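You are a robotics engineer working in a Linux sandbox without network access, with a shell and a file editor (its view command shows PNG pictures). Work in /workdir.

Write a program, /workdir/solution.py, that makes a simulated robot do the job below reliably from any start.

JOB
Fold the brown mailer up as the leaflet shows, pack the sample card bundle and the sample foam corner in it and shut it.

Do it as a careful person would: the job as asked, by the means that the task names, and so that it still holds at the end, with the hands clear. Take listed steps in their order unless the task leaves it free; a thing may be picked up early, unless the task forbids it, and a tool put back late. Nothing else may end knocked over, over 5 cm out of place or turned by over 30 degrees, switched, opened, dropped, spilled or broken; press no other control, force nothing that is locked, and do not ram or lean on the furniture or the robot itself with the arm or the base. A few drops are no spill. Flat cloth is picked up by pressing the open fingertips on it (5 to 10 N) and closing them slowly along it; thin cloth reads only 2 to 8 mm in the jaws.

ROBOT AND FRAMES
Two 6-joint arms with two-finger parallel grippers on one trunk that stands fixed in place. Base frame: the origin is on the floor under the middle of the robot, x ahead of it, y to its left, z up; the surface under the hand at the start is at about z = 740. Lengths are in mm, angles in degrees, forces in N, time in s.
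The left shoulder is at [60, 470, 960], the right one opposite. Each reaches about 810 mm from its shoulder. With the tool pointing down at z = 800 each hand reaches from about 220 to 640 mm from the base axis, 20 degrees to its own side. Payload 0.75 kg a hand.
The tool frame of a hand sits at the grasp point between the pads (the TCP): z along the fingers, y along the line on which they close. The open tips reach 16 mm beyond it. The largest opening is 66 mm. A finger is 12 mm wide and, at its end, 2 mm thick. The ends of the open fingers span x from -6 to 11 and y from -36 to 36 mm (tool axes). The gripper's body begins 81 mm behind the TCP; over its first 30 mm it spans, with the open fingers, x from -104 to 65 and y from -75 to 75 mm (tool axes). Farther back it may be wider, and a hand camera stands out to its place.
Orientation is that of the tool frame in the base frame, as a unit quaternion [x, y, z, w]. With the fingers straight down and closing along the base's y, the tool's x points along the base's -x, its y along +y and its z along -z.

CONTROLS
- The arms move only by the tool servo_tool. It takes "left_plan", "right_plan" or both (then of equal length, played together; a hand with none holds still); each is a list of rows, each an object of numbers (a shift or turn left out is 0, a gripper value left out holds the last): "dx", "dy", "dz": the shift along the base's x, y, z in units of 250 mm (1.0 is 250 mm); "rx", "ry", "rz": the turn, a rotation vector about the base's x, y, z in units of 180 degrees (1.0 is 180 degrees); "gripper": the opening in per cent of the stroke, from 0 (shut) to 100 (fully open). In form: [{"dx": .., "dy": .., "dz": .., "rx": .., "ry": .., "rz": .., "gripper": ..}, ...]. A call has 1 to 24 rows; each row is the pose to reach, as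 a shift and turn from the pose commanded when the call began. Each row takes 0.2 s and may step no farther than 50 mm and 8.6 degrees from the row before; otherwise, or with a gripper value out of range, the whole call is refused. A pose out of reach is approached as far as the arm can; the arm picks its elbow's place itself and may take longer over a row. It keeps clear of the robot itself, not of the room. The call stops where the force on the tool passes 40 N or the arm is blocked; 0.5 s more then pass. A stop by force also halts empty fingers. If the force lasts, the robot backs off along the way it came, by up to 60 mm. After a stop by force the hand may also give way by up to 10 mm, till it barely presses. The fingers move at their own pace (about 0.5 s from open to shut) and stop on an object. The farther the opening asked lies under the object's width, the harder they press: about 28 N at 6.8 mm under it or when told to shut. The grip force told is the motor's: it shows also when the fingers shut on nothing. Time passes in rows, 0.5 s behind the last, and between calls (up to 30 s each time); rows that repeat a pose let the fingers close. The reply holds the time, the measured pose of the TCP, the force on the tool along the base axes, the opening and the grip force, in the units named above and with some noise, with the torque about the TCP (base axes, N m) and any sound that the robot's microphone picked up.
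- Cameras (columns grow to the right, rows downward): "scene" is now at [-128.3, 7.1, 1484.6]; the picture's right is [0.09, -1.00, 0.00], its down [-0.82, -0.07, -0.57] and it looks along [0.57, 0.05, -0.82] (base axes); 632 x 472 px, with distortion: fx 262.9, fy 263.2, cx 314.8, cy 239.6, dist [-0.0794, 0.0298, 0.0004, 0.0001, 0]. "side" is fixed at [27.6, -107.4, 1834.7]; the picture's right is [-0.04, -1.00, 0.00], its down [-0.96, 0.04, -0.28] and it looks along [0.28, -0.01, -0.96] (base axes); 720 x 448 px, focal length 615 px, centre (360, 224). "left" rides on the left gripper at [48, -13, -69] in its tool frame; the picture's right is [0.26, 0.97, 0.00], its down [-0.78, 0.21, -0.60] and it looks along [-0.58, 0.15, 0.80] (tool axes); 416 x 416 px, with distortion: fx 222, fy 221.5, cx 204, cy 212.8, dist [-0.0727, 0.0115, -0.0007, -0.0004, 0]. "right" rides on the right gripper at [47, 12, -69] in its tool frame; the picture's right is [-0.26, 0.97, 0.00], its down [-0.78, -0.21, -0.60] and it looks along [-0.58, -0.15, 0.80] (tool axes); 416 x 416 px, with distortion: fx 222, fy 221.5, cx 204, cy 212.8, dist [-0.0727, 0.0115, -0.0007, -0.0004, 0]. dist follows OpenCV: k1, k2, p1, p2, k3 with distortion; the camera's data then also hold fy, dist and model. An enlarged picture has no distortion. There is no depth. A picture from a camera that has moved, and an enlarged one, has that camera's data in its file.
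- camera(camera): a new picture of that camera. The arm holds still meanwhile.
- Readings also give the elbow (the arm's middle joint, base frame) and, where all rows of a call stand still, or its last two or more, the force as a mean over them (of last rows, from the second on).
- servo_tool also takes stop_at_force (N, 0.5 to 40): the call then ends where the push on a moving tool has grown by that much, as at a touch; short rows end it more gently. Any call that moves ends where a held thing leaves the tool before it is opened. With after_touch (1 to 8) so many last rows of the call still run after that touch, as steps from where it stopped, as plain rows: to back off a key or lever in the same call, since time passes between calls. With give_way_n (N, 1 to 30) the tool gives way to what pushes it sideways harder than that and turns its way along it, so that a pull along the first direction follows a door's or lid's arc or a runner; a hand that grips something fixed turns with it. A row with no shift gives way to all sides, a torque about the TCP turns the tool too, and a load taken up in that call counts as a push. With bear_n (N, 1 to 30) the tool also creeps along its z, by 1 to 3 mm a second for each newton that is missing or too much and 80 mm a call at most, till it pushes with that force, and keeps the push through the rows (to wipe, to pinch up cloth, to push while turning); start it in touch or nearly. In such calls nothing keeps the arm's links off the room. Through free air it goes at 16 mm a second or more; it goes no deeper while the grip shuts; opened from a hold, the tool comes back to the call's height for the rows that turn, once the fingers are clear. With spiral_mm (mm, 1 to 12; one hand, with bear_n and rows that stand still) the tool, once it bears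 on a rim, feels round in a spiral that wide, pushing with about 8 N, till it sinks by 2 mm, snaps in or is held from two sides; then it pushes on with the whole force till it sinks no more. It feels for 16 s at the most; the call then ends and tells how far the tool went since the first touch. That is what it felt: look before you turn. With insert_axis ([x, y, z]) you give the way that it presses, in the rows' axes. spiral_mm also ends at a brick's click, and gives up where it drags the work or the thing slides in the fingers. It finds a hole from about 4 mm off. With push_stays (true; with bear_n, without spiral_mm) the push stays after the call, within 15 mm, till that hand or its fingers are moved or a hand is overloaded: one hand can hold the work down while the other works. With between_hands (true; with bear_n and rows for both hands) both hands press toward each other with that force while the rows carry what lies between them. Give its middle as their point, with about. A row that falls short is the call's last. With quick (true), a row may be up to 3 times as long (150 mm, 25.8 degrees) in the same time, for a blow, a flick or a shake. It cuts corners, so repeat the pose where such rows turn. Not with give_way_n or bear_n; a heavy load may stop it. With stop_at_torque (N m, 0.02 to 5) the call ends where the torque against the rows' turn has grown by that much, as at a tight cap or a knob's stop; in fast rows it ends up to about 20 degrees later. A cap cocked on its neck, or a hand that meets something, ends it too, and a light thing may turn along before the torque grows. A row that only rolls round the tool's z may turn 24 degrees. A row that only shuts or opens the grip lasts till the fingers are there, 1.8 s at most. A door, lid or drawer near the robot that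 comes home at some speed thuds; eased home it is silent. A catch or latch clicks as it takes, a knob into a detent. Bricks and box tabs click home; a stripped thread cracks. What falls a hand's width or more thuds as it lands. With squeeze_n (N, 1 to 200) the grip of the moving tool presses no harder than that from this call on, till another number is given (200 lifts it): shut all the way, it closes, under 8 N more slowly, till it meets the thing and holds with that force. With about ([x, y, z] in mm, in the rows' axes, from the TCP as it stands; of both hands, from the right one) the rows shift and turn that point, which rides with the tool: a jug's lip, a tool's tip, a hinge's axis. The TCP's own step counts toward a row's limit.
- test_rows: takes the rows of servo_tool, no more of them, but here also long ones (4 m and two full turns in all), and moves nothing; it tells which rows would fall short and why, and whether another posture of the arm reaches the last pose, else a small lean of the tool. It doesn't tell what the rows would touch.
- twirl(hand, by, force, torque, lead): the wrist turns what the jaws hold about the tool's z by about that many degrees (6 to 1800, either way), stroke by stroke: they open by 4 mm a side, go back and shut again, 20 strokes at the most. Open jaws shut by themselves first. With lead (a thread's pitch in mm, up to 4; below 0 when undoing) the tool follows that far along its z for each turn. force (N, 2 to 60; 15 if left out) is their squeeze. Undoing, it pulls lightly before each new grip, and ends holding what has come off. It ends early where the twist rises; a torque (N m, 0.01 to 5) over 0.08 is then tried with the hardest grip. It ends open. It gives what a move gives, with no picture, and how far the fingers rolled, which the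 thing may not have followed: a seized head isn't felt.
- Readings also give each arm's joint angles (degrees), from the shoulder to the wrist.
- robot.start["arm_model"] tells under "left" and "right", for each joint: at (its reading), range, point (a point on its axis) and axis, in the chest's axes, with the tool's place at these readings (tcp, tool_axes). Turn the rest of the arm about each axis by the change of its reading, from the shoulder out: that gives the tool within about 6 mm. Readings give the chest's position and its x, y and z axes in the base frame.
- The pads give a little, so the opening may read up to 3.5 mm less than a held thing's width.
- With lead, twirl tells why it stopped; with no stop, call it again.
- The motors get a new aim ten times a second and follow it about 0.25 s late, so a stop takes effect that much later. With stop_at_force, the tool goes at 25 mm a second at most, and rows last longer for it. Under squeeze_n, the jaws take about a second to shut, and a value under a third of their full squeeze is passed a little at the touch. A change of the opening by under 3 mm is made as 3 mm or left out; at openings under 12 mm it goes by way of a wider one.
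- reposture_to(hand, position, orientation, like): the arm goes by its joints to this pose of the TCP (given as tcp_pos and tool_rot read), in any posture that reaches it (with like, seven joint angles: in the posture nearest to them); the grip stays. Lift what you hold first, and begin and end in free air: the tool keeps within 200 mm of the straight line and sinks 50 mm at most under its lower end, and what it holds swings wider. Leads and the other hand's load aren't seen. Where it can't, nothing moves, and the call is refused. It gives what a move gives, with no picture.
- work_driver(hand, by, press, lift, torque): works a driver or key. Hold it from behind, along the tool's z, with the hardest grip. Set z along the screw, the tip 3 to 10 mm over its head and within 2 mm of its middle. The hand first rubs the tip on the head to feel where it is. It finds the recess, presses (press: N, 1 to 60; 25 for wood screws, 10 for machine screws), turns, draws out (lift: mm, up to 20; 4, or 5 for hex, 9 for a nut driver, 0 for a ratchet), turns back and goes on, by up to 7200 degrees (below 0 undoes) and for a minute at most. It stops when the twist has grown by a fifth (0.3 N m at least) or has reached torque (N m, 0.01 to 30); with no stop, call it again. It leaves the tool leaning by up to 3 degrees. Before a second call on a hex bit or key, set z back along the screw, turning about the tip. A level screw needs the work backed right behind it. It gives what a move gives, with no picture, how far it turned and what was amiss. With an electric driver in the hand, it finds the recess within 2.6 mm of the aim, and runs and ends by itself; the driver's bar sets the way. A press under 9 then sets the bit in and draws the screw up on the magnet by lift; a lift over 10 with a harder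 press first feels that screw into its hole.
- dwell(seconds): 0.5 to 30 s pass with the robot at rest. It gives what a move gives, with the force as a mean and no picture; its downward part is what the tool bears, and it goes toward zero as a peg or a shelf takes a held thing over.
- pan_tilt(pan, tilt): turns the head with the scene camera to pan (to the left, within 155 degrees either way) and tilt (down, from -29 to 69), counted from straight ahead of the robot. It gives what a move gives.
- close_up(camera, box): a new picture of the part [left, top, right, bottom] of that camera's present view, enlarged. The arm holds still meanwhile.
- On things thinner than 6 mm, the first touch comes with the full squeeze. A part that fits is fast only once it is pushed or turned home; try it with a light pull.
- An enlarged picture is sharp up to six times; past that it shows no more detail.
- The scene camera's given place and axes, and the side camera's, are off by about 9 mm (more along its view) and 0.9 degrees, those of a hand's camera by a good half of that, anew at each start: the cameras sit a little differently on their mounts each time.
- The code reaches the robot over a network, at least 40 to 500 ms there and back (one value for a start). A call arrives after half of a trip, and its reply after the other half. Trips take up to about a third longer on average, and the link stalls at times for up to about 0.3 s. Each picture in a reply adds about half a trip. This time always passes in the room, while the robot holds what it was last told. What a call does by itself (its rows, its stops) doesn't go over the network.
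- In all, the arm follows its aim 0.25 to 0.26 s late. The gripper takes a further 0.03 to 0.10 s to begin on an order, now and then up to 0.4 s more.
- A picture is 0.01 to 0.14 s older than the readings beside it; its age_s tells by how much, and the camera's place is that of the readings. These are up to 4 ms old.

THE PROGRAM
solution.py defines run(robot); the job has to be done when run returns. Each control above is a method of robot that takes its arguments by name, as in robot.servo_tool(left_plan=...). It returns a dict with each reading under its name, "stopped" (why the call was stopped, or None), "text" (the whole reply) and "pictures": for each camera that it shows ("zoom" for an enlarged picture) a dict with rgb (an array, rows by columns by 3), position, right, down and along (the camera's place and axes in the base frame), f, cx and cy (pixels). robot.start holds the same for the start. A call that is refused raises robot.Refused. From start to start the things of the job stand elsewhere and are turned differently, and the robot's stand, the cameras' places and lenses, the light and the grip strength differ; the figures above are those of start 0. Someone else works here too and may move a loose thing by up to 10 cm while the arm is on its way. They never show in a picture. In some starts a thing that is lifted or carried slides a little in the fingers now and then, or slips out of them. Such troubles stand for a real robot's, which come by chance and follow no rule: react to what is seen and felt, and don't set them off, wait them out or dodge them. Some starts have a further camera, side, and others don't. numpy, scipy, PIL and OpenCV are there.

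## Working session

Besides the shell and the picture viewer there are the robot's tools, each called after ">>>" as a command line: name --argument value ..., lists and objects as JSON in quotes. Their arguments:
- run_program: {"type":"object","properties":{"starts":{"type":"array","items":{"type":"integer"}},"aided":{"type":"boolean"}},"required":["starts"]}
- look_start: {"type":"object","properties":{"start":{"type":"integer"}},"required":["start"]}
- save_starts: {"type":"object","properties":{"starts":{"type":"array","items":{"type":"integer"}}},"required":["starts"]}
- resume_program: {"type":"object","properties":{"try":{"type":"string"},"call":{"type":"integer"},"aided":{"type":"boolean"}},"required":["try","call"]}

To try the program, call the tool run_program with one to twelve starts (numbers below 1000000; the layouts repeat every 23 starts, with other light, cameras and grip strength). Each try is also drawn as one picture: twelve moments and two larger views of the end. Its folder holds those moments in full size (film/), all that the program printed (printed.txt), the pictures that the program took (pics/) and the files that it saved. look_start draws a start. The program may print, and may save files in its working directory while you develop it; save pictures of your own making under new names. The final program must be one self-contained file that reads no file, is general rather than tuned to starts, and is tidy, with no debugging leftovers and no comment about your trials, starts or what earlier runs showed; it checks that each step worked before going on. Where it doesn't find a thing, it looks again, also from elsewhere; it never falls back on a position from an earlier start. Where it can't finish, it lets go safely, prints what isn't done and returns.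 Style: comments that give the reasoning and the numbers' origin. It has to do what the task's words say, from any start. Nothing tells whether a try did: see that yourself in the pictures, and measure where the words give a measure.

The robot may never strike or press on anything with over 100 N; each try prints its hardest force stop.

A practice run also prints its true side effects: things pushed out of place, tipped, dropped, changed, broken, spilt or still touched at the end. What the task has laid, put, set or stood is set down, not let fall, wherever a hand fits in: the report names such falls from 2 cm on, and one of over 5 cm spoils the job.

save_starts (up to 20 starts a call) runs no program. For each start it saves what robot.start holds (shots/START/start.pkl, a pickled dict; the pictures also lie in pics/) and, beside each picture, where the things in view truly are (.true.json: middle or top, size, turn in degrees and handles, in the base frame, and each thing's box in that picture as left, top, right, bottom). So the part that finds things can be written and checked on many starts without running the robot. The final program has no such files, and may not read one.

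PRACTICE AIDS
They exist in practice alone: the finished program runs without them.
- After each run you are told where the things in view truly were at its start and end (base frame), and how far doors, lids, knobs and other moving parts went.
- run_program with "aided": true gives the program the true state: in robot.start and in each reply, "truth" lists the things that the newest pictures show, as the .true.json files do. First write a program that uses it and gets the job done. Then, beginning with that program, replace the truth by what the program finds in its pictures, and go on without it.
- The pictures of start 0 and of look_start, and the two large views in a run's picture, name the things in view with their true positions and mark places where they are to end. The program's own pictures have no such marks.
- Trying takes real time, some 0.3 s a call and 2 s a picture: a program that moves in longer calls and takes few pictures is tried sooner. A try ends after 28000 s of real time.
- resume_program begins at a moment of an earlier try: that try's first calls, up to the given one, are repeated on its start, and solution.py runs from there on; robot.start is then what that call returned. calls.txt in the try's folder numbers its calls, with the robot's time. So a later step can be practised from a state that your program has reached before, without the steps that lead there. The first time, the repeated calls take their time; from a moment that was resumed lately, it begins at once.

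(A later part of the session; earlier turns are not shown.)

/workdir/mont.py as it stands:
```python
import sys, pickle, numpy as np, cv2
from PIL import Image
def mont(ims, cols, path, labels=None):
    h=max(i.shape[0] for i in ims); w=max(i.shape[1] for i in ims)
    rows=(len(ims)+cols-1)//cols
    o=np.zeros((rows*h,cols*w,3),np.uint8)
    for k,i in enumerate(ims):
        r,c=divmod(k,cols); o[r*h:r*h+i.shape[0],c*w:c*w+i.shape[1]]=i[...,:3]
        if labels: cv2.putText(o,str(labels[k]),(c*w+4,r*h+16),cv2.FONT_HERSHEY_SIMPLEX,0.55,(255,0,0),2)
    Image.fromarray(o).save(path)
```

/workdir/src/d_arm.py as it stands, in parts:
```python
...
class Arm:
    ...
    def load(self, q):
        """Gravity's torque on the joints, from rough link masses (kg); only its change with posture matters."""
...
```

```bash
cd /workdir; cat dev/sim.py dev/s3.py dev/s4.py dev/coll.py dev/dry.py dev/show.py dev/crop.py dev/lib.py; ls runs | tail -5; ls runs/064_start12
```

```text
from lib import *
import mujoco
NAMES=[n for n in PANELS if n!='base']
def kof(n):
    L={'front':180,'back':180,'lid':164,'flap':156}.get(n) or {'outer':116,'top':float(__import__('os').environ.get('KT',120)),'inner':float(__import__('os').environ.get('KI',48)),'ear':58,'wing':70}[n.split()[-1]]
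    return 2.4e-5*L*57.3
def f(v): return ' '.join('%.5f'%x for x in np.ravel(v))
def build(mu=0.9,mut=0.5):
    meshes=[]
    def panel(n):
        P=PANELS[n]; o=P['outline'].copy()
        if n=='front': o=np.array([(-90,-56.6),(-90,-119),(90,-119),(90,-56.6)])
        if n=='base': o=o*[91.7/93.2,1]
        V=np.array([[x,y,z] for x,y in o for z in (0.2,2.8)])/1000; meshes.append('<mesh name="%s" vertex="%s"/>'%(n,f(V)))
        A=abs(cv2.contourArea(o.astype(np.float32)))*1e-6
        s='<body name="%s">'%n+('<freejoint name="base"/>' if n=='base' else '<joint name="%s" pos="%s" axis="%s" stiffness="%f" damping="0.004" armature="4e-5"/>'%(n,f(P['crease']/1000),f(P['axis']),5*kof(n)))
        if len(o)==4 and n!='x': lo,hi=o.min(0),o.max(0); s+='<geom name="%s" type="box" pos="%s" size="%s" mass="%f"/>'%(n,f(np.r_[(lo+hi)/2,1.5]/1000),f(np.r_[(hi-lo)/2,1.3]/1000),A*0.5)
        else: s+='<geom name="%s" type="mesh" mesh="%s" mass="%f"/>'%(n,n,A*0.5)
        return s+''.join(panel(c) for c in NAMES if PANELS[c]['parent']==n)+'</body>'
    def box(n,x,y,z): b=np.array([x,y,z])/1000; return '<geom class="h" name="%s" type="box" pos="%s" size="%s"/>'%(n,f(b.mean(1)),f((b[:,1]-b[:,0])/2))
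    body=panel('base'); act=''
    for s in(-1,1):
        V=[[2.5+x*(5.5+0.32*min(d,73)),s*y,16-d] for d in(0,58,73,97) for x in(-1,1) for y in(0.087*min(d,73),min(1.8+0.43*d,27))]
        meshes.append('<mesh name="f%d" vertex="%s"/>'%(s,f(np.array(V)/1000)))
    for h in HANDS:
        cy=13*SIDE[h]; H=h[0].upper()
        body+='<body name="%s" gravcomp="1"><joint name="%s" type="free" damping="0"/><inertial pos="0 0 0" mass="1.5" diaginertia=".02 .02 .02"/>'%(h,h)+box(H+'rail',(-25,25),(-77,77),(-110,-81))+box(H+'cam',(30,68),(cy-18,cy+18),(-105,-62))+box(H+'d405',(-104,-25),(-23,23),(-150,-95))+box(H+'wrist',(-30,30),(-30,30),(-220,-110))
        for s in(-1,1):
            body+='<body gravcomp="1"><joint name="%s%d" type="slide" axis="0 %d 0" damping="250" armature=".3"/><inertial pos="0 0 0" mass=".05" diaginertia="1e-4 1e-4 1e-4"/><geom class="h" name="%sf%s" type="mesh" mesh="f%d"/></body>'%(h,s,s,H,'+' if s>0 else '-',s)
            act+='<position name="%s%d" joint="%s%d" kp="8000" forcerange="-28 28"/>'%(h,s,h,s)
        body+='</body>'
    ex=''.join('<exclude body1="%s inner" body2="%s outer"/>'%(h,h) for h in HANDS)
    eq=''.join('<joint joint1="%s1" joint2="%s-1" solref=".004 1"/>'%(h,h) for h in HANDS)
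    return mujoco.MjModel.from_xml_string(f'''<mujoco><compiler angle="radian"/><option timestep="0.001" integrator="implicitfast" cone="elliptic" impratio="5"><flag multiccd="enable"/></option>
<default><geom friction="{mut}" solref="0.003 1" solimp=".97 .995 .001" contype="1" conaffinity="3"/><default class="h"><geom friction="{mu}" contype="2" conaffinity="1" mass="0"/></default></default>
<asset>{''.join(meshes)}</asset><worldbody><geom name="table" type="plane" size="2 2 1" pos="0 0 .0002"/>{body}</worldbody><contact>{ex}</contact><equality>{eq}</equality><actuator>{act}</actuator></mujoco>''')
def quat(R): return np.roll(Rotation.from_matrix(R).as_quat(),1)
class Sim:
    def __init__(s,j,mu=0.9,mut=0.5,off=(0,0,0)):
        s.j=j; s.m=m=build(mu,mut); s.d=d=mujoco.MjData(m); M=j.mailer; s.off=np.array(off,float); s.shots=[]; s.touch={}; s.latched=set()
        d.joint('base').qpos=np.r_[M.x/1000,M.y/1000,0,quat(M.axes)]; s.adr=np.array([m.joint(n).qposadr[0] for n in NAMES])
        a=np.radians([M.folds[n] for n in NAMES]); d.qpos[s.adr]=a; s.r=np.where(a>0.1,a-0.12,np.where(a<-0.1,a+0.12,0))+np.array([0.09*(n=='back')*np.cos(x)*(x>0.1) for n,x in zip(NAMES,a)]); s.anchor=a+(a-s.r)/4; m.qpos_spring[s.adr]=a; s.peak=a.copy(); s.loose=np.ones(len(a),bool)
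        s.goal={}
        for h in HANDS:
            A=j.arm[h]; p,R=A.pose(); d.joint(h).qpos=np.r_[(p+s.off)/1000,quat(R)]; A.command=A.q; s.goal[h]=(A.q,A.opening)
            A.lag_terms=A.lag_terms*0; A.learn=lambda k:0; A.__dict__.pop('lead',None)
            for k in(-1,1): d.joint(h+str(k)).qpos=A.opening/2000
        j.play=s.play; j.sim=s; mujoco.mj_forward(m,d)
    def pose(s,h): b=s.d.body(h); return b.xpos*1000-s.off,b.xmat.reshape(3,3).copy()
    def state(s):
        b=s.d.body('base'); R=b.xmat.reshape(3,3); return Mailer(b.xpos[0]*1000,b.xpos[1]*1000,np.degrees(np.arctan2(R[1,0],R[0,0])),dict(zip(NAMES,np.degrees(s.d.qpos[s.adr])))),np.degrees(np.arccos(min(1,R[2,2])))
    def row(s,new,n=40):
        m,d=s.m,s.d; C={}
        for h in HANDS:
            A=s.j.arm[h]; q0,g0=s.goal[h]; q1,g1=new.get(h,(q0,g0)); g1=g0 if g1 is None else g1; s.goal[h]=(q1,g1)
            (p0,R0),(p1,R1)=A.pose(q0),A.pose(q1); t,_,pts,ax=A.chain(q1); J=np.r_[np.cross(ax,t-pts).T/1000,ax.T]
            K=np.linalg.inv(J@np.diag(GIVE)@J.T+np.diag([1.5e-4]*3+[3e-3]*3)); C[h]=(p0,R0,p1,turn_between(R0,R1),K,g0,g1)
        for i in range(n):
            u=(i+1)/n
            for h,(p0,R0,p1,v,K,g0,g1) in C.items():
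                p,R=s.pose(h); e=np.r_[(p0+u*(p1-p0)-p)/1000,cv2.Rodrigues(spin(v*u)@R0@R.T)[0].ravel()]; vel=d.joint(h).qvel
                W=K@e; s.j.arm[h].force=-W[:3]; d.body(h).xfrc_applied=W-np.r_[120*(vel[:3]-(p1-p0)/(5*n)),2*(R@vel[3:]-v/(0.005*n))]
                for k in(-1,1): d.actuator(h+str(k)).ctrl=(g0+u*(g1-g0))/2000-(0.004 if g1==0 else 0)*0
            mujoco.mj_step(m,d,5); a=d.qpos[s.adr]; r=s.r; s.peak=np.maximum(s.peak,a)
            s.r=np.minimum(np.maximum(r,np.minimum(0.62*a-0.28,0.5*a)),np.maximum(0.62*a+0.28,0.5*a)+np.where(s.peak>1.0,0.6,0)); s.anchor=s.anchor.clip(a-0.035,a+0.035); m.qpos_spring[s.adr]=np.where(s.loose,(s.r+4*s.anchor)/5,np.pi/2)
            if i%10==9:
                F=np.zeros(6)
                for c in range(d.ncon):
                    g=sorted(m.geom(k).name for k in d.contact[c].geom); mujoco.mj_contactForce(m,d,c,F)
                    if F[0]>0.3 and ('table' not in g or g[0][0] in 'LR'): k=':'.join(''.join(w[0] for w in x.split()) if ' ' in x else x for x in g); s.touch[k]=max(s.touch.get(k,0),F[0])
    def play(s,commands,**o):
        for i in range(max(map(len,commands.values()))): s.row({h:p[min(i,len(p)-1)] for h,p in commands.items()})
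        s.row({})
        for h in HANDS:
            A=s.j.arm[h]; A.command,A.opening=s.goal[h]; q=A.solve(*s.pose(h),A.command,limited=False); A.q=A.command if q is None else q; A.width=s.d.joint(h+'1').qpos[0]*2000
        return True
    def latch(s,names):
        for n in names: k=s.m.joint(n); k.stiffness=30; k.damping=0.3; k.armature=2e-3; s.loose[NAMES.index(n)]=False; s.m.qpos_spring[k.qposadr]=np.pi/2
    def draw(s,tag,eye=(-330,-420,420),at=(-20,20,50),fo=480,size=(340,260)):
        M=s.j.mailer; e=M.world(eye); z=unit(M.world(at)-e); x=unit(np.cross(z,UP)); B=np.c_[x,np.cross(z,x),z]; m,d=s.m,s.d
        w,hh=size[0]//2,size[1]//2; im=np.zeros((hh,w,3),np.uint8); u,v=np.meshgrid(np.arange(w)-w/2,np.arange(hh)-hh/2)
        rays=np.stack([u,v,np.full(u.shape,fo/2)],-1).reshape(-1,3)@B.T; rays/=np.linalg.norm(rays,axis=1,keepdims=True)
        gid=np.zeros(len(rays),np.int32); dist=np.zeros(len(rays))
        e=e/1000
        for i,r in enumerate(rays): dist[i]=mujoco.mj_ray(m,d,e,r,None,1,-1,gid[i:i+1])
        P=(rays*dist[:,None]).reshape(hh,w,3); N=np.cross(np.gradient(P,axis=0),np.gradient(P,axis=1)); N/=np.linalg.norm(N,axis=2,keepdims=True)+1e-12
        rs=np.random.RandomState(1); col=np.array([(90,110,150) if m.geom(g).name=='table' else (110,110,110) if m.geom(g).name[0] in 'LR' else np.array([225,180,120])+rs.randint(-45,30,3) for g in range(m.ngeom)])
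        im=(col[gid].reshape(hh,w,3)*(0.55+0.45*np.abs(N@unit([0.3,0.5,0.8])))[...,None]).clip(0,255).astype(np.uint8)
        s.shots.append((tag,cv2.resize(im,size)))
    def save(s,cols=4):
        sys.path.insert(0,'/workdir'); from mont import mont
        if s.shots: mont([i for _,i in s.shots],cols,'/workdir/v/a.png',[t for t,_ in s.shots])
def simjob(cls,mailer,quiet=False,pics=None,look=True,**kw):
    import devjob,coll
    j=coll.mock(cls,mailer); s=Sim(j,**kw); j.dry=True; j.reply=dict(j.reply); j.wait=lambda t:[s.row({}) for _ in range(2)]
    if look and not quiet: coll.watch(j,False)
    def note(tag):
        M,t=s.state()
        if not quiet: print('%-8s'%tag,devjob.fs(M.folds,2.5),'[%.0f %.0f %.0f t%.0f]'%(M.x,M.y,M.yaw,t),'|',' '.join('%s=%.0f'%kv for kv in s.touch.items() if kv[0][:2]+kv[0][3:]!='Rf:base'),*[j.where(h).round().astype(int) for h in HANDS if j.where(h)[2]<150 and not j.arm[h].push[2]<-15])
        s.touch={}
        if pics is not None: s.draw(tag,**pics)
    def look(*a,**k): j.mailer=s.state()[0]
    j.note=note; j.look=look; return j
from sim import *
import coll
F0={'back':91,'front':78,'left inner':24,'right inner':27,'right outer':38,'right top':1,'left front ear':93,'right front ear':91,'left back ear':89,'right back ear':86}
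def setup(quiet=False,F={},**kw):
    m=Mailer(395,32,-86,F0|F)
    j=coll.mock(Folder,m); a=j.arm['left']; w=j.way([-92,20,17],aim([0,0.27,-1],[0,1,0]),3); a.q=a.wanted=a.command=a.posture(w.p,w.R); a.opening=a.width=2.6
    mk=coll.mock; coll.mock=lambda *a:j
    j=simjob(Folder,m,quiet,pics=None if quiet else dict(eye=(-60,-420,330),at=(70,0,60),fo=620),**kw); coll.mock=mk
    j.touch('left',j.way([-92,20,17],aim([0,0.27,-1],[0,1,0]),0),j.way([-92,20,17],aim([0,0.27,-1],[0,1,0]),0,push=(0,0,-14)))
    return j
if __name__=='__main__':
    j=setup(); j.note('s'); j.roll_side('right'); j.sim.save()
from s3 import *
j=setup(F={'front':int(sys.argv[1])}); j.roll_side('right')
j.shift('left',[0,0,0],30); j.shift('left',[0,-25,110]); j.hold('left',(-135,-10),aim([0.5,0.1,-1],[0,-1,0]),14); j.note('held'); j.seat_side('right'); j.sim.save()
from lib import *
from scipy.spatial import cKDTree
def boxpts(x,y,z,s=12):
    g=[np.linspace(a,b,max(2,int(abs(b-a)/s)+2)) for a,b in (x,y,z)]; P=np.stack(np.meshgrid(*g,indexing='ij'),-1).reshape(-1,3)
    lo,hi=P.min(0),P.max(0); return P[((P==lo)|(P==hi)).any(1)]
def hand_cloud(hand,g):
    parts={}
    for s,n in ((-1,'f-'),(1,'f+')):
        P=[]
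        for d in list(range(0,74,5))+[85,97]:
            w=5.5+0.32*min(d,73)
            P+=[[2.5+x,s*(g/2+y),16-d] for x in np.linspace(-w,w,3+int(w/6)) for y in (0.087*min(d,73),min(1.8+0.43*d,27))]
        parts[n]=np.array(P)
    cy=13*SIDE[hand]
    parts['rail']=boxpts((-25,25),(-77,77),(-110,-81)); parts['cam']=boxpts((30,68),(cy-18,cy+18),(-105,-62))
    parts['d405']=boxpts((-104,-25),(-23,23),(-150,-95)); parts['wrist']=boxpts((-30,30),(-30,30),(-220,-110),18)
    return parts
def cloud(arm,q,g):
    p,R=arm.pose(q); parts={k:p+v@R.T for k,v in hand_cloud(arm.hand,g).items()}
    _,_,pts,_=arm.chain(q); a,b=pts[2],pts[4]; u=unit(b-a); v=unit(np.cross(u,[0,0.1,1])); w=np.cross(u,v)
    parts['forearm']=np.array([a+(b-a)*t+32*(np.cos(k)*v+np.sin(k)*w) for t in np.linspace(0,1,14) for k in np.arange(0,6.2,0.8)])
    return parts
def boxdist(P,lo,hi):
    d=np.maximum(np.array(lo)-P,P-np.array(hi)); return np.where((d<0).all(1),d.max(1),np.linalg.norm(d.clip(0),axis=1))
def panel_dist(m,P,names=None):
    out={}
    for n,(R,t) in m.placed().items():
        if names and n not in names: continue
        L=(P-t)@R; o=PANELS[n]['outline']; near=(L[:,:2]>o.min(0)-25).all(1)&(L[:,:2]<o.max(0)+25).all(1)&(abs(L[:,2])<25)
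        if not near.any(): continue
        c=o.astype(np.float32); d=np.array([max(0,-cv2.pointPolygonTest(c,(float(x),float(y)),True)) for x,y in L[near,:2]])
        out[n]=np.hypot(d,L[near,2]-1.5).min()-1.5
    return out
def audit(j,qs,gs,panels=False):
    C={h:cloud(j.arm[h],qs[h],gs[h]) for h in HANDS}; out={}
    A={h:np.vstack(list(C[h].values())) for h in HANDS}; N={h:np.concatenate([[k]*len(v) for k,v in C[h].items()]) for h in HANDS}
    d,i=cKDTree(A['left']).query(A['right']); k=d.argmin(); out['arms']=(d[k],N['left'][i[k]]+'/'+N['right'][k],18)
    for h in HANDS:
        d=boxdist(A[h],[-400,-605,-100],[185,605,93]); out[h[0]+' deck']=(d.min(),N[h][d.argmin()],10)
        d=boxdist(A[h]-np.outer(A[h][:,2],[0.3,0,0]),[495,-700,-100],[900,50,265]); out[h[0]+' leaflet']=(d.min(),N[h][d.argmin()],10)
        k=~np.isin(N[h],['f-','f+']); out[h[0]+' table']=(A[h][k,2].min(),N[h][k][A[h][k,2].argmin()],12)
        out[h[0]+' q5']=(abs(np.degrees(qs[h][4])),'',14); a=j.arm[h]
        lim=np.degrees(np.minimum(qs[h]-a.limits[:,0],a.limits[:,1]-qs[h])); out[h[0]+' lim']=(lim.min(),'j%d'%lim.argmin(),8)
        out[h[0]+' reach']=(np.degrees(np.radians(168.7)-qs[h][2]),'',22)
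        if panels and j.mailer:
            for part,P in C[h].items():
                if panels=='body' and part in('f-','f+'): continue
                for n,d in panel_dist(j.mailer,P).items(): out['%s %s:%s'%(h[0],part,n)]=(d,'',6)
    return out
def watch(j,panels='body'):
    play=j.play
    def wrapped(commands,**o):
        worst={}; gs={h:j.arm[h].opening for h in HANDS}
        for i in range(max(map(len,commands.values()))):
            qs={h:j.arm[h].q for h in HANDS}
            for h,p in commands.items():
                q,g=p[min(i,len(p)-1)]; qs[h]=q+j.arm[h].lag(q,0)-j.arm[h].lead(q,getattr(j,'_push',{}).get(h,j.arm[h].push)); gs[h]=gs[h] if g is None else g
            for k,v in audit(j,qs,gs,panels).items():
                if v[0]<v[2] and (k=='arms' or k[0] in [h[0] for h in commands]) and v[0]<worst.get(k,(1e9,))[0]: worst[k]=v
        s=' '.join('%s=%.0f%s;'%(k,v[0],v[1] and '('+v[1]+')') for k,v in worst.items())
        if s and s!=getattr(watch,'last',''): print('   !',*[('%s:%d'%(f.name,f.lineno)) for f in __import__('traceback').extract_stack() if f.name not in('wrapped','move','wm') and 'workdir' in f.filename and 'dev' not in f.filename][-2:],s)
        watch.last=s
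        return play(commands,**o)
    j.play=wrapped
    move=j.move
    def wm(ways,**o):
        j._push={h:(w[-1].push+j.arm[h].push)/2 for h,w in ways.items()}
        return move(ways,**o)
    j.move=wm
class Mock:
    Refused=Exception
    def __init__(s,st=12): s.start=pickle.load(open('/workdir/shots/%d/start.pkl'%st,'rb'))
def mock(cls,m,st=12):
    j=cls(Mock(st)); j.mailer=m
    for h,a in j.arm.items(): a.q=a.wanted=a.command=a.solve(REST[h],DOWN,a.q); a.synced=True
    def play(commands,**o):
        for h,p in commands.items():
            a=j.arm[h]; a.q=a.command=p[-1][0]
            for q,g in p:
                if g is not None: a.opening=a.width=g
        return True
    j.play=play; return j
import sys,os,runpy; sys.path.insert(0,'/workdir/dev')
import devjob
os.makedirs('/tmp/dry',exist_ok=True); os.chdir('/tmp/dry')
runpy.run_path('/workdir/solution.py')['run'](devjob.Dry())
import sys,glob,pickle,numpy as np,cv2
sys.path.insert(0,'/workdir')
from mont import *
def last(): return sorted(glob.glob('/workdir/runs/*'),key=lambda p:int(p.split('/')[-1].split('_')[0]))[-1]
def rundir(a):
    if a=='-': return last()
    n,_,s=str(a).partition(':'); return sorted(glob.glob('/workdir/runs/%03d_start%s'%(int(n),s or '*')))[0]
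if __name__=='__main__':
    d=rundir(sys.argv[1]); L=pickle.load(open(d+'/log.pkl','rb'))
    cols=int(sys.argv[2]); sc=float(sys.argv[3]); idx=eval(sys.argv[4]) if len(sys.argv)>4 else range(len(L))
    idx=[i for i in idx if i<len(L)]
    ims=[cv2.resize(L[i][1]['rgb'],None,fx=sc,fy=sc,interpolation=cv2.INTER_AREA) for i in idx]
    mont(ims,cols,'/workdir/v/a.png',[f"{i} {L[i][1].get('tag','')}" for i in idx]); print(d,len(L))
import sys,pickle,numpy as np,cv2
sys.path.insert(0,'/workdir/dev'); sys.path.insert(0,'/workdir')
from lib import *
from mont import *
from show import rundir
# crop.py run cols "[i,..]" X,Y,Z half_mm
d=rundir(sys.argv[1]); L=pickle.load(open(d+'/log.pkl','rb')); cols=int(sys.argv[2]); idx=[i for i in eval(sys.argv[3]) if -len(L)<=i<len(L)]; P=np.array(eval(sys.argv[4]),float); half=float(sys.argv[5]); S=int(sys.argv[6]) if len(sys.argv)>6 else 360
ims=[]
for i in idx:
    p=L[i][1]; v=View(p).moved(p['scene_error']) if L[i][0].startswith('scene') else View(p); M=Mailer(*p['mailer']); c=v.project(M.world(P)); k=p['f']/np.linalg.norm(v.position-M.world(P))*half
    A=np.array([[S/2/k,0,S/2-c[0]*S/2/k],[0,S/2/k,S/2-c[1]*S/2/k]]); ims.append(cv2.warpAffine(p['rgb'],A,(S,S),flags=cv2.INTER_CUBIC))
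mont(ims,cols,'/workdir/v/a.png',[f"{i} {L[i][1].get('tag','')}" for i in idx]); print(len(L))
import glob,pickle,sys,time
for _f in sorted(glob.glob('/workdir/src/*.py')): exec(compile(open(_f).read(),_f,'exec'))
np.set_printoptions(precision=1,suppress=True,linewidth=200)
060_start12
061_start12
062_start12
063_start12
064_start12
calls.txt
ck_nudged.pkl
ck_rolled.pkl
film
film.png
log.pkl
moves.pkl
pics
printed.txt
solution.py
```

```bash
cd /workdir; cat runs/064_start12/printed.txt | cut -c1-260; cat shots/12/*scene*.true.json 2>/dev/null | head -0; ls shots/12 shots/12/pics; python3 - <<'E'
import json,glob
f=glob.glob('/workdir/shots/12/pics/*scene*.true.json')[0]
d=json.load(open(f))
for t in (d if isinstance(d,list) else d.get('things',d)): print(t)
E
```

```text
  nudge g26 l[-92,20,17] w2 F[0,0,16] r[56,-59,48] w0 F[1,-3,0] | back=92 front=89 lbe=86 lfe=90 li=24 lw=-2 rbe=87 rfe=91 ro=34 [397,30,-82,0]
  nudged g26 l[-92,20,17] w2 F[0,0,15] r[67,-89,131] w0 F[0,1,0] | back=92 front=89 lbe=85 lfe=89 li=24 lw=-2 lid=-4 rfe=91 ri=28 [397,30,-81,0]
CK nudged 297
  roll 107 l[-93,20,17] w2 F[0,1,15] r[140,-3,87] w66 F[2,-2,2] | lbe=85 lfe=89 li=24 lw=-2 rbe=89 rfe=91 ri=39 ro=75 rt=6 [397,30,-81,0]
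  roll 74 l[-93,20,17] w2 F[0,-1,16] r[113,2,77] w66 F[5,-1,3] | lbe=85 lfe=89 li=24 lw=-2 rbe=90 rfe=91 ri=58 ro=88 rt=12 rw=-3 [397,30,-81,0]
  roll 60 l[-92,20,17] w2 F[0,0,15] r[83,-2,55] w44 F[2,-1,2] | front=89 lbe=85 lfe=89 lw=-2 rbe=89 rfe=91 ri=106 ro=86 rt=11 [397,30,-81,0]
  roll 66 l[-92,20,17] w2 F[-1,0,17] r[83,1,48] w31 F[4,-2,4] | front=89 lbe=85 lfe=89 lw=-2 rbe=90 rfe=91 ri=126 ro=89 rt=8 [397,30,-81,0]
  roll 80 l[-93,21,17] w2 F[-1,0,16] r[88,1,45] w16 F[4,-1,2] | front=89 lbe=86 lfe=89 lw=-2 rbe=90 rfe=90 ri=135 ro=90 rt=22 [397,31,-82,0]
  roll 86 l[-93,21,17] w2 F[-1,-1,17] r[89,1,46] w14 F[0,2,8] | lbe=86 lfe=89 li=24 lw=-2 rbe=90 rfe=90 ri=133 ro=90 rt=31 [397,31,-82,0]
CK rolled 311
  squeeze g14 l[-93,21,17] w2 F[0,0,17] r[89,0,46] w13 F[-5,4,-2] | lbe=86 lfe=90 li=24 lw=-2 rbe=90 rfe=90 ri=131 ro=90 rt=35 [397,31,-82,0]
  down g13 l[-93,21,17] w2 F[1,0,16] r[90,-1,41] w13 F[-5,4,19] | front=89 lbe=86 lfe=90 lw=-2 rbe=90 rfe=90 ri=128 ro=90 rt=43 [397,31,-82,0]
  down g11 l[-93,21,17] w2 F[1,1,16] r[92,-6,23] w10 F[-5,4,22] | front=89 lbe=86 lfe=90 li=24 lw=-2 rbe=90 rfe=90 ri=122 ro=90 rt=56 [397,31,-82,0]
STOP 318 stopped in row 4 (right hand): the force on the tool passed its limit at 46 N (the readings are from after the stop); the commanded pose is now the measured one
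  down g13 l[-92,21,17] w2 F[-2,-2,21] r[93,-7,22] w9 F[0,-1,0] | back=91 front=89 lbe=87 lfe=90 lw=-2 rbe=90 rfe=90 ri=120 ro=90 rt=59 [397,31,-82,0]
  open g0 l[-92,21,16] w2 F[-1,-1,19] r[92,-6,22] w30 F[1,-1,6] | back=92 front=89 lbe=86 lfe=90 lw=-2 rbe=90 rfe=90 ri=117 ro=90 rt=49 [396,31,-82,0]
shots/12:
pics
start.pkl

shots/12/pics:
000_left.json
000_left.png
000_left.true.json
000_right.json
000_right.png
000_right.true.json
000_scene.json
000_scene.png
000_scene.true.json
000_side.json
000_side.png
000_side.true.json
{'name': 'brown mailer', 'centre': [387.0, 130.0, 741.0], 'size': [186.0, 113.0, 3.0], 'yaw': -88.0, 'tilt': 0, 'foot_top_z': [740.0, 743.0], 'box': [312, 237, 378, 282]}
{'name': 'sample card bundle', 'centre': [391.0, 453.0, 748.0], 'size': [50.0, 90.0, 17.0], 'yaw': 55.0, 'tilt': 0, 'foot_top_z': [740.0, 757.0], 'box': [244, 215, 274, 237]}
{'name': 'brown mailer inside', 'top': [391.0, 130.0, 743.0], 'size': [142.0, 86.0], 'yaw': -88.0}
{'name': 'sample foam corner', 'centre': [531.0, -172.0, 748.0], 'size': [70.0, 70.0, 17.0], 'yaw': 33.0, 'tilt': 0, 'foot_top_z': [740.0, 757.0], 'box': [438, 243, 462, 266]}
{'name': 'brown mailer right wall top', 'centre': [391.0, -30.0, 741.0], 'moves': 'turns', 'axis': [-1.0, -0.03, 0.0], 'pivot': [391.0, -26.0, 741.0], 'now': 0.0, 'shut_open': [90.0, 0.0], 'box': [390, 261, 399, 289]}
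{'name': 'brown mailer right inner wall', 'centre': [392.0, -64.0, 741.0], 'handles': [[393.0, -87.0, 741.0]], 'moves': 'turns', 'axis': [-1.0, -0.03, 0.0], 'pivot': [392.0, -33.0, 741.0], 'now': 0.0, 'shut_open': [90.0, 0.0], 'box': [392, 261, 418, 296]}
{'name': 'brown mailer right outer wall', 'centre': [391.0, 5.0, 741.0], 'moves': 'turns', 'axis': [-1.0, -0.03, 0.0], 'pivot': [390.0, 37.0, 741.0], 'now': -0.0, 'shut_open': [90.0, 0.0], 'box': [369, 254, 398, 290]}
{'name': 'brown mailer right front ear', 'centre': [304.0, 13.0, 741.0], 'handles': [[308.0, -6.0, 741.0]], 'moves': 'turns', 'axis': [-1.0, -0.03, 0.0], 'pivot': [301.0, 38.0, 741.0], 'now': -0.0, 'shut_open': [90.0, 0.0], 'box': [363, 283, 385, 302]}
{'name': 'brown mailer right back ear', 'centre': [477.0, 18.0, 741.0], 'handles': [[474.0, -2.0, 741.0]], 'moves': 'turns', 'axis': [-1.0, -0.03, 0.0], 'pivot': [478.0, 43.0, 741.0], 'now': 0.0, 'shut_open': [90.0, 0.0], 'box': [378, 240, 396, 258]}
{'name': 'brown mailer front wall', 'centre': [300.0, 128.0, 741.0], 'moves': 'turns', 'axis': [-0.03, 1.0, 0.0], 'pivot': [331.0, 129.0, 741.0], 'now': 0.0, 'shut_open': [90.0, 0.0], 'box': [305, 264, 369, 300]}
{'name': 'brown mailer back wall', 'centre': [475.0, 132.0, 741.0], 'moves': 'turns', 'axis': [0.03, -1.0, 0.0], 'pivot': [444.0, 132.0, 741.0], 'now': -0.0, 'shut_open': [90.0, 0.0], 'box': [326, 224, 382, 253]}
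{'name': 'brown mailer left wall top', 'centre': [383.0, 290.0, 741.0], 'moves': 'turns', 'axis': [1.0, 0.03, 0.0], 'pivot': [383.0, 286.0, 741.0], 'now': 0.0, 'shut_open': [90.0, 0.0], 'box': [293, 232, 307, 256]}
{'name': 'brown mailer left outer wall', 'centre': [384.0, 255.0, 741.0], 'moves': 'turns', 'axis': [1.0, 0.03, 0.0], 'pivot': [385.0, 223.0, 741.0], 'now': -0.0, 'shut_open': [90.0, 0.0], 'box': [294, 231, 325, 263]}
{'name': 'brown mailer left inner wall', 'centre': [382.0, 324.0, 741.0], 'handles': [[381.0, 347.0, 741.0]], 'moves': 'turns', 'axis': [1.0, 0.03, 0.0], 'pivot': [383.0, 293.0, 741.0], 'now': 0.0, 'shut_open': [90.0, 0.0], 'box': [276, 227, 305, 256]}
{'name': 'brown mailer left front ear', 'centre': [298.0, 243.0, 741.0], 'handles': [[301.0, 262.0, 741.0]], 'moves': 'turns', 'axis': [1.0, 0.03, 0.0], 'pivot': [296.0, 218.0, 741.0], 'now': -0.0, 'shut_open': [90.0, 0.0], 'box': [293, 259, 313, 279]}
{'name': 'brown mailer right lid wing', 'centre': [565.0, 30.0, 741.0], 'handles': [[577.0, 7.0, 741.0]], 'moves': 'turns', 'axis': [-1.0, -0.03, 0.0], 'pivot': [562.0, 53.0, 741.0], 'now': 0.0, 'shut_open': [90.0, 0.0], 'box': [380, 218, 398, 240]}
```

```bash
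cd /workdir; python3 dev/crop.py 64 4 "range(0,20)" "(50,0,30)" 110 330
```

```text
13
```

View /workdir/v/a.png

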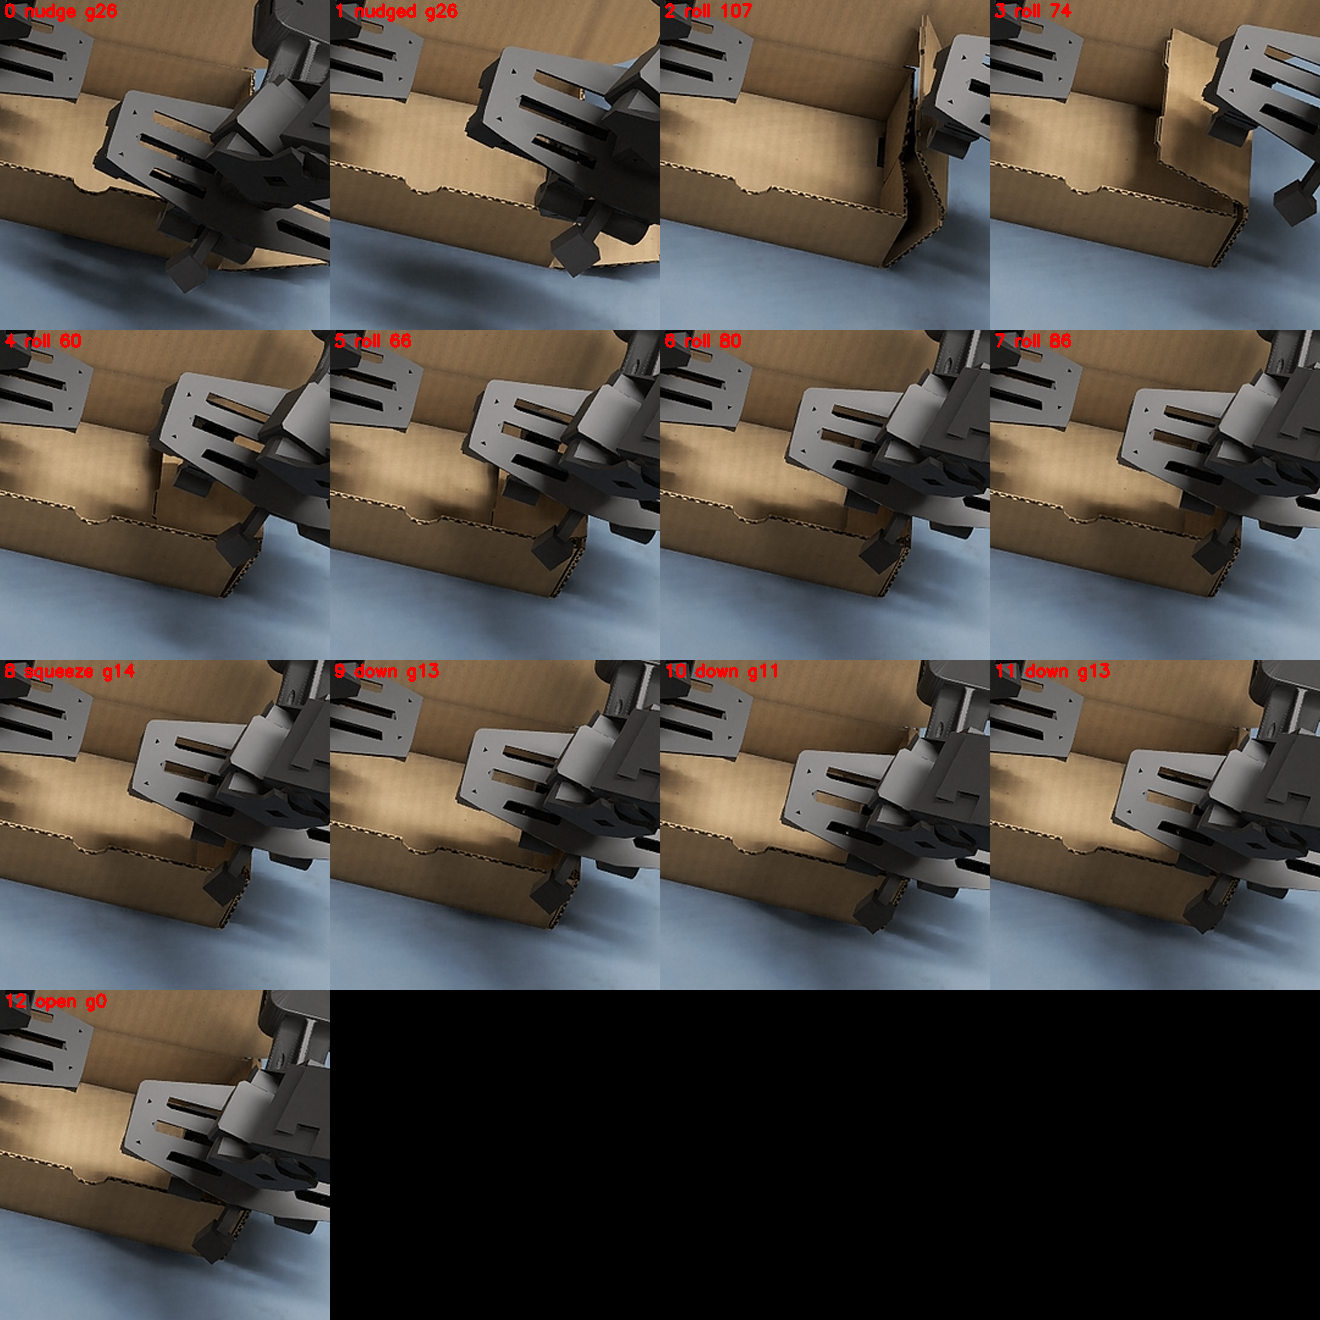

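```bash
cd /workdir; for r in 057 058 059 060 061 062 063; do echo == $r; grep -v '^CK' runs/${r}_start12/printed.txt | sed -E 's/ (lbe|lfe|li|lw|rw|lid|flap)=-?[0-9]+//g; s/l\[[^]]*\] w[0-9]+ F\[[^]]*\] //; s/\[39[0-9],.*$//' | cut -c1-130; done
```

```text
== 057
  gripped | back=54 front=78 rbe=77 rfe=91 
  clamped | back=91 front=78 rbe=86 rfe=91 
  roll 107 r[143,-9,88] w66 F[2,-1,2] | back=92 rbe=89 rfe=91 ri=41 ro=69 rt=6 
  roll 74 r[109,-8,78] w66 F[5,-4,4] | back=92 rbe=89 rfe=91 ri=57 ro=86 rt=12 
  roll 60 r[82,-7,57] w44 F[2,0,3] | back=92 rbe=89 rfe=91 ri=103 ro=84 rt=11 
  roll 66 r[76,-7,54] w36 F[5,-5,17] | back=92 rbe=90 rfe=99 ri=118 ro=89 
  roll 80 r[83,-6,43] w19 F[5,-5,16] | back=92 rbe=90 rfe=90 ri=129 ro=90 rt=26 
  roll 85 r[87,-6,38] w11 F[2,-1,15] | back=92 rbe=90 rfe=90 ri=124 ro=90 rt=50 
== 058
  squeeze 19 r[88,-5,34] w8 F[1,1,13] | back=91 rbe=90 rfe=90 ri=122 ro=90 rt=57 
  down r[89,-6,33] w8 F[1,1,21] | back=91 rbe=90 rfe=90 ri=120 ro=90 rt=59 
  tilt r[88,-6,33] w9 F[2,-2,19] | back=91 rbe=90 rfe=90 ri=120 ro=90 rt=60 
  tilt r[89,-6,32] w10 F[9,-6,21] | back=91 rbe=90 rfe=90 ri=119 ro=90 rt=60 
  back r[88,-6,32] w8 F[-3,5,7] | back=91 rbe=90 rfe=90 ri=120 ro=90 rt=60 
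  open r[92,-12,34] w30 F[-2,0,-2] | back=91 rbe=90 rfe=90 ri=116 ro=90 rt=50 
  up r[91,-10,121] w50 F[0,0,-1] | back=92 rfe=86 ri=72 ro=52 rt=34 
== 059
  squeeze g10 r[87,-10,46] w12 F[5,-3,0] | back=92 rfe=90 ri=124 ro=90 rt=48 
  down g13 r[89,-12,30] w8 F[-2,3,12] | back=91 front=81 rfe=90 ri=121 ro=90 rt=58 
  down g14 r[89,-14,20] w9 F[-6,5,17] | back=91 front=81 rfe=90 ri=120 ro=90 rt=60 
  down g13 r[89,-16,8] w9 F[-4,2,20] | back=91 front=81 rfe=90 ri=119 ro=90 rt=61 
  open g1 r[88,-11,50] w20 F[-4,2,-2] | back=92 rfe=89 ri=109 ro=89 rt=46 
  out g4 r[101,-5,47] w25 F[-9,2,-3] | back=91 rfe=90 ri=124 ro=90 rt=49 
  out down g6 r[104,-7,32] w26 F[-12,1,7] | back=91 front=82 rfe=90 ri=122 ro=90 rt=58 
  out down g6 r[110,-13,10] w26 F[-14,3,8] | back=91 front=82 rfe=90 ri=120 ro=90 rt=60 
  out down g4 r[113,-15,4] w26 F[-13,-5,24] | back=91 front=82 rfe=90 ri=119 ro=90 rt=60 
  low squeeze g33 r[97,-4,10] w9 F[10,-6,6] | back=91 front=82 rfe=90 ri=121 ro=90 rt=59 
== 060
  leant g14 r[89,-7,33] w9 F[-1,1,8] | back=91 front=81 rfe=90 ri=122 ro=90 rt=56 
  released g12 r[89,-8,33] w8 F[0,1,8] | back=91 front=81 rfe=90 ri=120 ro=90 rt=60 
  over g16 r[97,-5,30] w10 F[4,-1,11] | back=91 front=81 rfe=90 ri=119 ro=90 rt=60 [409,25,-94,0]
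  F6 g17 r[95,-6,31] w10 F[2,-1,8] | back=91 front=81 rfe=90 ri=119 ro=90 rt=60 [409,25,-94,0]
  F14 g16 r[95,-5,31] w10 F[3,0,9] | back=91 front=81 rfe=90 ri=119 ro=90 rt=60 [409,25,-94,0]
  F22 g16 r[95,-5,31] w10 F[3,0,8] | back=91 front=81 rfe=90 ri=119 ro=90 rt=60 [409,26,-93,0]
  F30 g16 r[96,-4,31] w10 F[2,1,8] | back=91 front=81 rfe=90 ri=119 ro=90 rt=60 [409,26,-93,0]
  off g15 r[93,-6,30] w9 F[1,2,7] | back=91 front=81 rfe=90 ri=119 ro=90 rt=60 [405,28,-92,0]
  open g0 r[90,-6,31] w40 F[0,-1,-2] | back=80 front=81 rbe=89 rfe=89 ri=100 ro=88 rt=46 [404,21,-91,0]
== 061
  start g16 r[92,-9,30] w10 F[4,-1,11] | back=91 front=81 rfe=90 ri=119 ro=90 rt=60 [409,25,-94,0]
  at g17 r[92,-9,31] w10 F[3,-1,10] | back=91 front=81 rfe=90 ri=119 ro=90 rt=60 [409,25,-94,0]
  F6 g16 r[92,-9,31] w10 F[5,-1,10] | back=91 front=82 rfe=90 ri=119 ro=90 rt=61 [409,25,-94,0]
  F14 g17 r[92,-9,31] w10 F[4,0,9] | back=90 front=82 rfe=90 ri=118 ro=90 rt=62 [410,25,-94,1]
  F22 g17 r[92,-9,30] w10 F[2,1,7] | back=82 front=82 rbe=90 rfe=90 ri=115 ro=90 rt=65 [410,25,-94,0]
  F30 g17 r[92,-9,30] w10 F[3,0,6] | back=82 front=82 rbe=90 rfe=90 ri=113 ro=90 rt=67 [410,25,-94,0]
  off g16 r[92,-9,30] w10 F[4,-1,10] | back=82 front=82 rfe=90 ri=112 ro=90 rt=68 [409,25,-94,0]
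  open g0 r[87,-9,33] w40 F[0,0,-1] | back=78 front=80 rbe=89 rfe=89 ri=97 ro=88 rt=50 [410,20,-93,0]
== 062
  roll 107 r[141,-3,89] w66 F[3,-2,1] | back=92 rbe=89 rfe=91 ri=39 ro=71 rt=6 
  roll 74 r[113,0,77] w66 F[6,-4,5] | back=92 rbe=89 rfe=91 ri=58 ro=87 rt=12 
  roll 60 r[81,1,57] w44 F[2,-1,4] | back=92 rbe=89 rfe=91 ri=105 ro=85 rt=11 
  roll 66 r[79,0,55] w36 F[4,-3,11] | back=92 rbe=89 rfe=93 ri=120 ro=87 
  roll 80 r[84,1,52] w19 F[2,-2,8] | back=92 rbe=90 rfe=90 ri=132 ro=90 rt=15 
  roll 86 r[86,1,51] w15 F[-2,2,12] | back=92 rbe=90 rfe=90 ri=128 ro=90 rt=30 
  held r[89,0,48] w8 F[-2,3,6] | back=91 rbe=90 rfe=90 ri=120 ro=90 rt=59 
  opened r[103,-5,55] w66 F[-2,-2,1] | front=81 rbe=89 rfe=90 ri=111 ro=89 rt=38 
  turned r[79,15,63] w66 F[0,-2,1] | back=79 rbe=89 rfe=90 ri=116 ro=90 rt=43 
  landed r[81,11,59] w51 F[-7,1,2] | back=80 rbe=90 rfe=90 ri=120 ro=90 rt=46 
  pressed r[81,10,56] w52 F[-6,-3,18] | back=80 rbe=90 rfe=90 ri=119 ro=90 rt=50 
  pressed r[81,10,55] w52 F[-4,-4,26] | back=80 rbe=90 rfe=90 ri=115 ro=90 rt=55 
  pressed r[80,10,54] w53 F[-7,-2,36] | back=81 rbe=89 rfe=89 ri=104 ro=89 rt=66 
  off r[71,8,67] w51 F[0,-1,0] | back=81 rbe=89 rfe=89 ri=90 ro=86 rt=45 
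== 063
  opened r[103,-5,54] w66 F[-1,-2,1] | front=81 rbe=89 rfe=90 ri=110 ro=89 rt=38 
  turned r[79,15,63] w66 F[-1,0,2] | back=79 rbe=89 rfe=90 ri=115 ro=90 rt=43 
  landed r[80,10,61] w51 F[-8,0,2] | back=79 rbe=90 rfe=90 ri=119 ro=90 rt=45 
  pressed r[80,9,56] w52 F[-5,-1,18] | back=80 rbe=90 rfe=90 ri=118 ro=90 rt=48 
  tilt 0 r[78,9,55] w53 F[10,-8,27] | back=80 rbe=92 rfe=92 ri=108 ro=91 rt=58 
  tilt 3 r[78,9,53] w53 F[12,-4,30] | back=81 rbe=93 rfe=93 ri=102 ro=91 rt=66 
  tilt 7 r[78,9,51] w54 F[11,-3,31] | back=82 rbe=93 rfe=93 ri=100 ro=91 rt=70 
  tilt 11 r[73,4,41] w48 F[3,6,25] | back=82 front=80 rbe=89 rfe=89 ri=104 ro=89 rt=64 
  tilt 15 r[74,5,39] w48 F[0,8,23] | back=81 front=80 rbe=89 rfe=90 ri=109 ro=90 rt=61 
  off r[66,5,51] w51 F[-1,0,-1] | back=80 front=80 rbe=89 rfe=89 ri=101 ro=89 rt=52 [389,32,-86,0]
FAILED the right arm does not reach [381.  -2. 872.]
```

```bash
cd /workdir; cat runs/051_start12/solution.py; cat runs/051_start12/printed.txt | cut -c1-200; cat runs/053_start12/solution.py runs/054_start12/solution.py runs/055_start12/solution.py runs/057_start12/solution.py | grep -v import
```

```text
import sys; sys.path.insert(0,'/workdir/dev')
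from devjob import *
from coll import *
def run(robot):
    j=begin(robot,Folder,'/workdir/runs/049_start12/ck_backlift.pkl')
    if getattr(j,'dry',0): watch(j,False)
    try:
        trace(j)
        j.fold_back(); j.let_go('right'); j.rest(*HANDS); relook(j,dryf=dict(back=67))
        if getattr(j,'dry',0): watch(j)
        for k in range(2):
            j.drag(Mailer(392,10,-90)); relook(j)
        check(j,'atC')
        j.first_lift('right',j.grip_at((163.1,-26),(1,0),[0,-1,0]),1,56.5); j.rest('right'); relook(j,dryf={'right inner':24}); check(j,'ri')
        j.hold('right',(72,20),aim([-0.95,0.05,-1],[1,0,0]))
        j.raise_front('left'); fold(j,front=52); j.note('raised')
        j.overfold_front('left'); fold(j,front=86,left_front_ear=-25,right_front_ear=-25); j.note('rest'); check(j,'front')
        j.pinch_ear('left'); j.note('ear')
    finally: end(j)
  over l[-45,27,43] w0 F[-1,9,12] r[76,-44,4] w0 F[0,0,24] | back=125 front=20 lid=-14 rw=-3 [342,93,-73,0]
look | back=59 front=20 li=24 [342.0, 92.0, -73.0, 0] fit 347 92 -73.3 n230 0.68
look | li=24 [388.0, 16.0, -87.0, 0] fit 393 15 -86.9 n157 0.47
look | li=24 [388.0, 11.0, -88.0, 0] fit 393 10 -88.4 n168 0.50
CK atC 145
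  bitten 19 T[0.71, 0.1, 0.15] r[195,-26,3] w62 F[6,-5,23] | back=53 front=20 li=24 [388,10,-88,0]
  tilted 10 r[181,-25,30] w59 F[4,-4,25] | back=53 front=20 li=24 ri=57 [388,11,-88,0]
look | li=24 ri=25 [388.0, 11.0, -88.0, 0] fit 393 10 -88.2 n153 0.47
CK ri 160
STOP 171 stopped in row 6 (left hand): the held thing left the tool; the commanded pose is now the measured one
  shut 4 l[-49,-61,4] w11 F[-4,-2,6] r[71,23,8] w0 F[0,1,1] | back=53 front=74 ri=25 [389,12,-88,0]
  raised l[-44,-78,114] w60 F[0,0,0] r[71,22,8] w0 F[1,0,1] | back=53 front=45 ri=25 [402,8,-89,0]
  130 l[-36,-13,44] w0 F[-2,-1,0] r[71,22,8] w0 F[0,1,1] | back=53 front=45 ri=25 [402,8,-88,0]
  152 l[-60,10,6] w0 F[0,0,2] r[71,22,8] w0 F[0,1,1] | back=53 front=45 li=24 ri=25 [402,8,-88,0]
  rest l[-29,-104,142] w0 F[0,0,-1] r[71,22,8] w0 F[0,1,1] | back=53 front=45 ri=25 [402,8,-88,0]
CK front 186
  90 l[-86,-39,23] w47 F[-2,-2,1] r[72,23,8] w0 F[0,1,1] | back=52 front=42 li=24 ri=25 [450,-19,-108,0]
  130 l[-62,-43,23] w38 F[-2,-1,1] r[72,23,8] w0 F[0,0,0] | back=51 front=44 li=24 ri=25 [452,-36,-102,0]
  shut 0 l[-48,-50,24] w2 F[-1,-1,0] r[72,23,8] w0 F[0,0,0] | back=51 front=44 li=24 ri=25 [452,-36,-102,0]
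  ear l[-128,-31,117] w62 F[1,1,-1] r[72,23,8] w0 F[1,0,1] | back=51 front=43 ri=25 [458,-36,-106,0]
def run(robot):
    j=begin(robot,Folder,'/workdir/runs/051_start12/ck_ri.pkl'); fold(j,back=53)
    if getattr(j,'dry',0): watch(j)
    try:
        trace(j)
        j.hold('right',(72,20),aim([-0.95,0.05,-1],[1,0,0]),22)
        j.raise_front('left'); fold(j,front=46); check(j,'f46')
        j.overfold_front('left'); fold(j,front=86,left_front_ear=-25,right_front_ear=-25); j.note('rest'); need(j,'front',75); check(j,'front')
        j.pinch_ear('left'); j.note('ear'); check(j,'lfe')
    except Failed as e: print('FAILED',e)
    finally: end(j)
def run(robot):
    j=begin(robot,Folder,'/workdir/runs/053_start12/ck_front.pkl'); fold(j,back=53,front=84)
    if getattr(j,'dry',0): watch(j)
    try:
        trace(j); j.rest('left'); j.let_go('right'); j.rest('right'); relook(j)
        for h in HANDS:
            s=SIDE[h]
            j.hold(OTHER[h],(-s*66,5),aim([s*0.7,0.0,-1],[-s,0,0]),22)
            j.fold_front_ear(h); j.note('ear'); need(j,h+' front ear',70); j.mailer=j.mailer.but({h+' front ear':90})
            j.fold_back_ear(h); j.note('ear'); need(j,h+' back ear',60)
            j.rest(h); j.let_go(OTHER[h]); j.rest(OTHER[h]); relook(j,dryf={h+' back ear':85}); check(j,h+'ears')
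    except Failed as e: print('FAILED',e)
    finally: end(j)
def run(robot):
    j=begin(robot,Folder,'/workdir/runs/054_start12/ck_rightears.pkl'); fold(j,back=54)
    if getattr(j,'dry',0): watch(j)
    try:
        trace(j)
        j.hold('left',(-12,0),aim([0.22,0.0,-1],[1,-0.2,0]),22)
        j.raise_side('right'); j.note('raised'); fold(j,right_outer=36)
        j.rest('right'); j.let_go('left'); j.rest('left'); relook(j); check(j,'rraised')
        j.clamp_ear('left'); fold(j,back=90); need(j,'back',84); check(j,'clamped')
        j.roll_side('right')
    except Failed as e: print('FAILED',e)
    finally: end(j)
def run(robot):
    j=begin(robot,Folder,'/workdir/runs/055_start12/ck_rraised.pkl'); resync(j)
    if getattr(j,'dry',0): watch(j)
    try:
        trace(j)
        j.clamp_ear('left'); fold(j,back=90); need(j,'back',84); check(j,'clamped')
        j.roll_side('right'); check(j,'rolled')
    except Failed as e: print('FAILED',e)
    finally: end(j)
```

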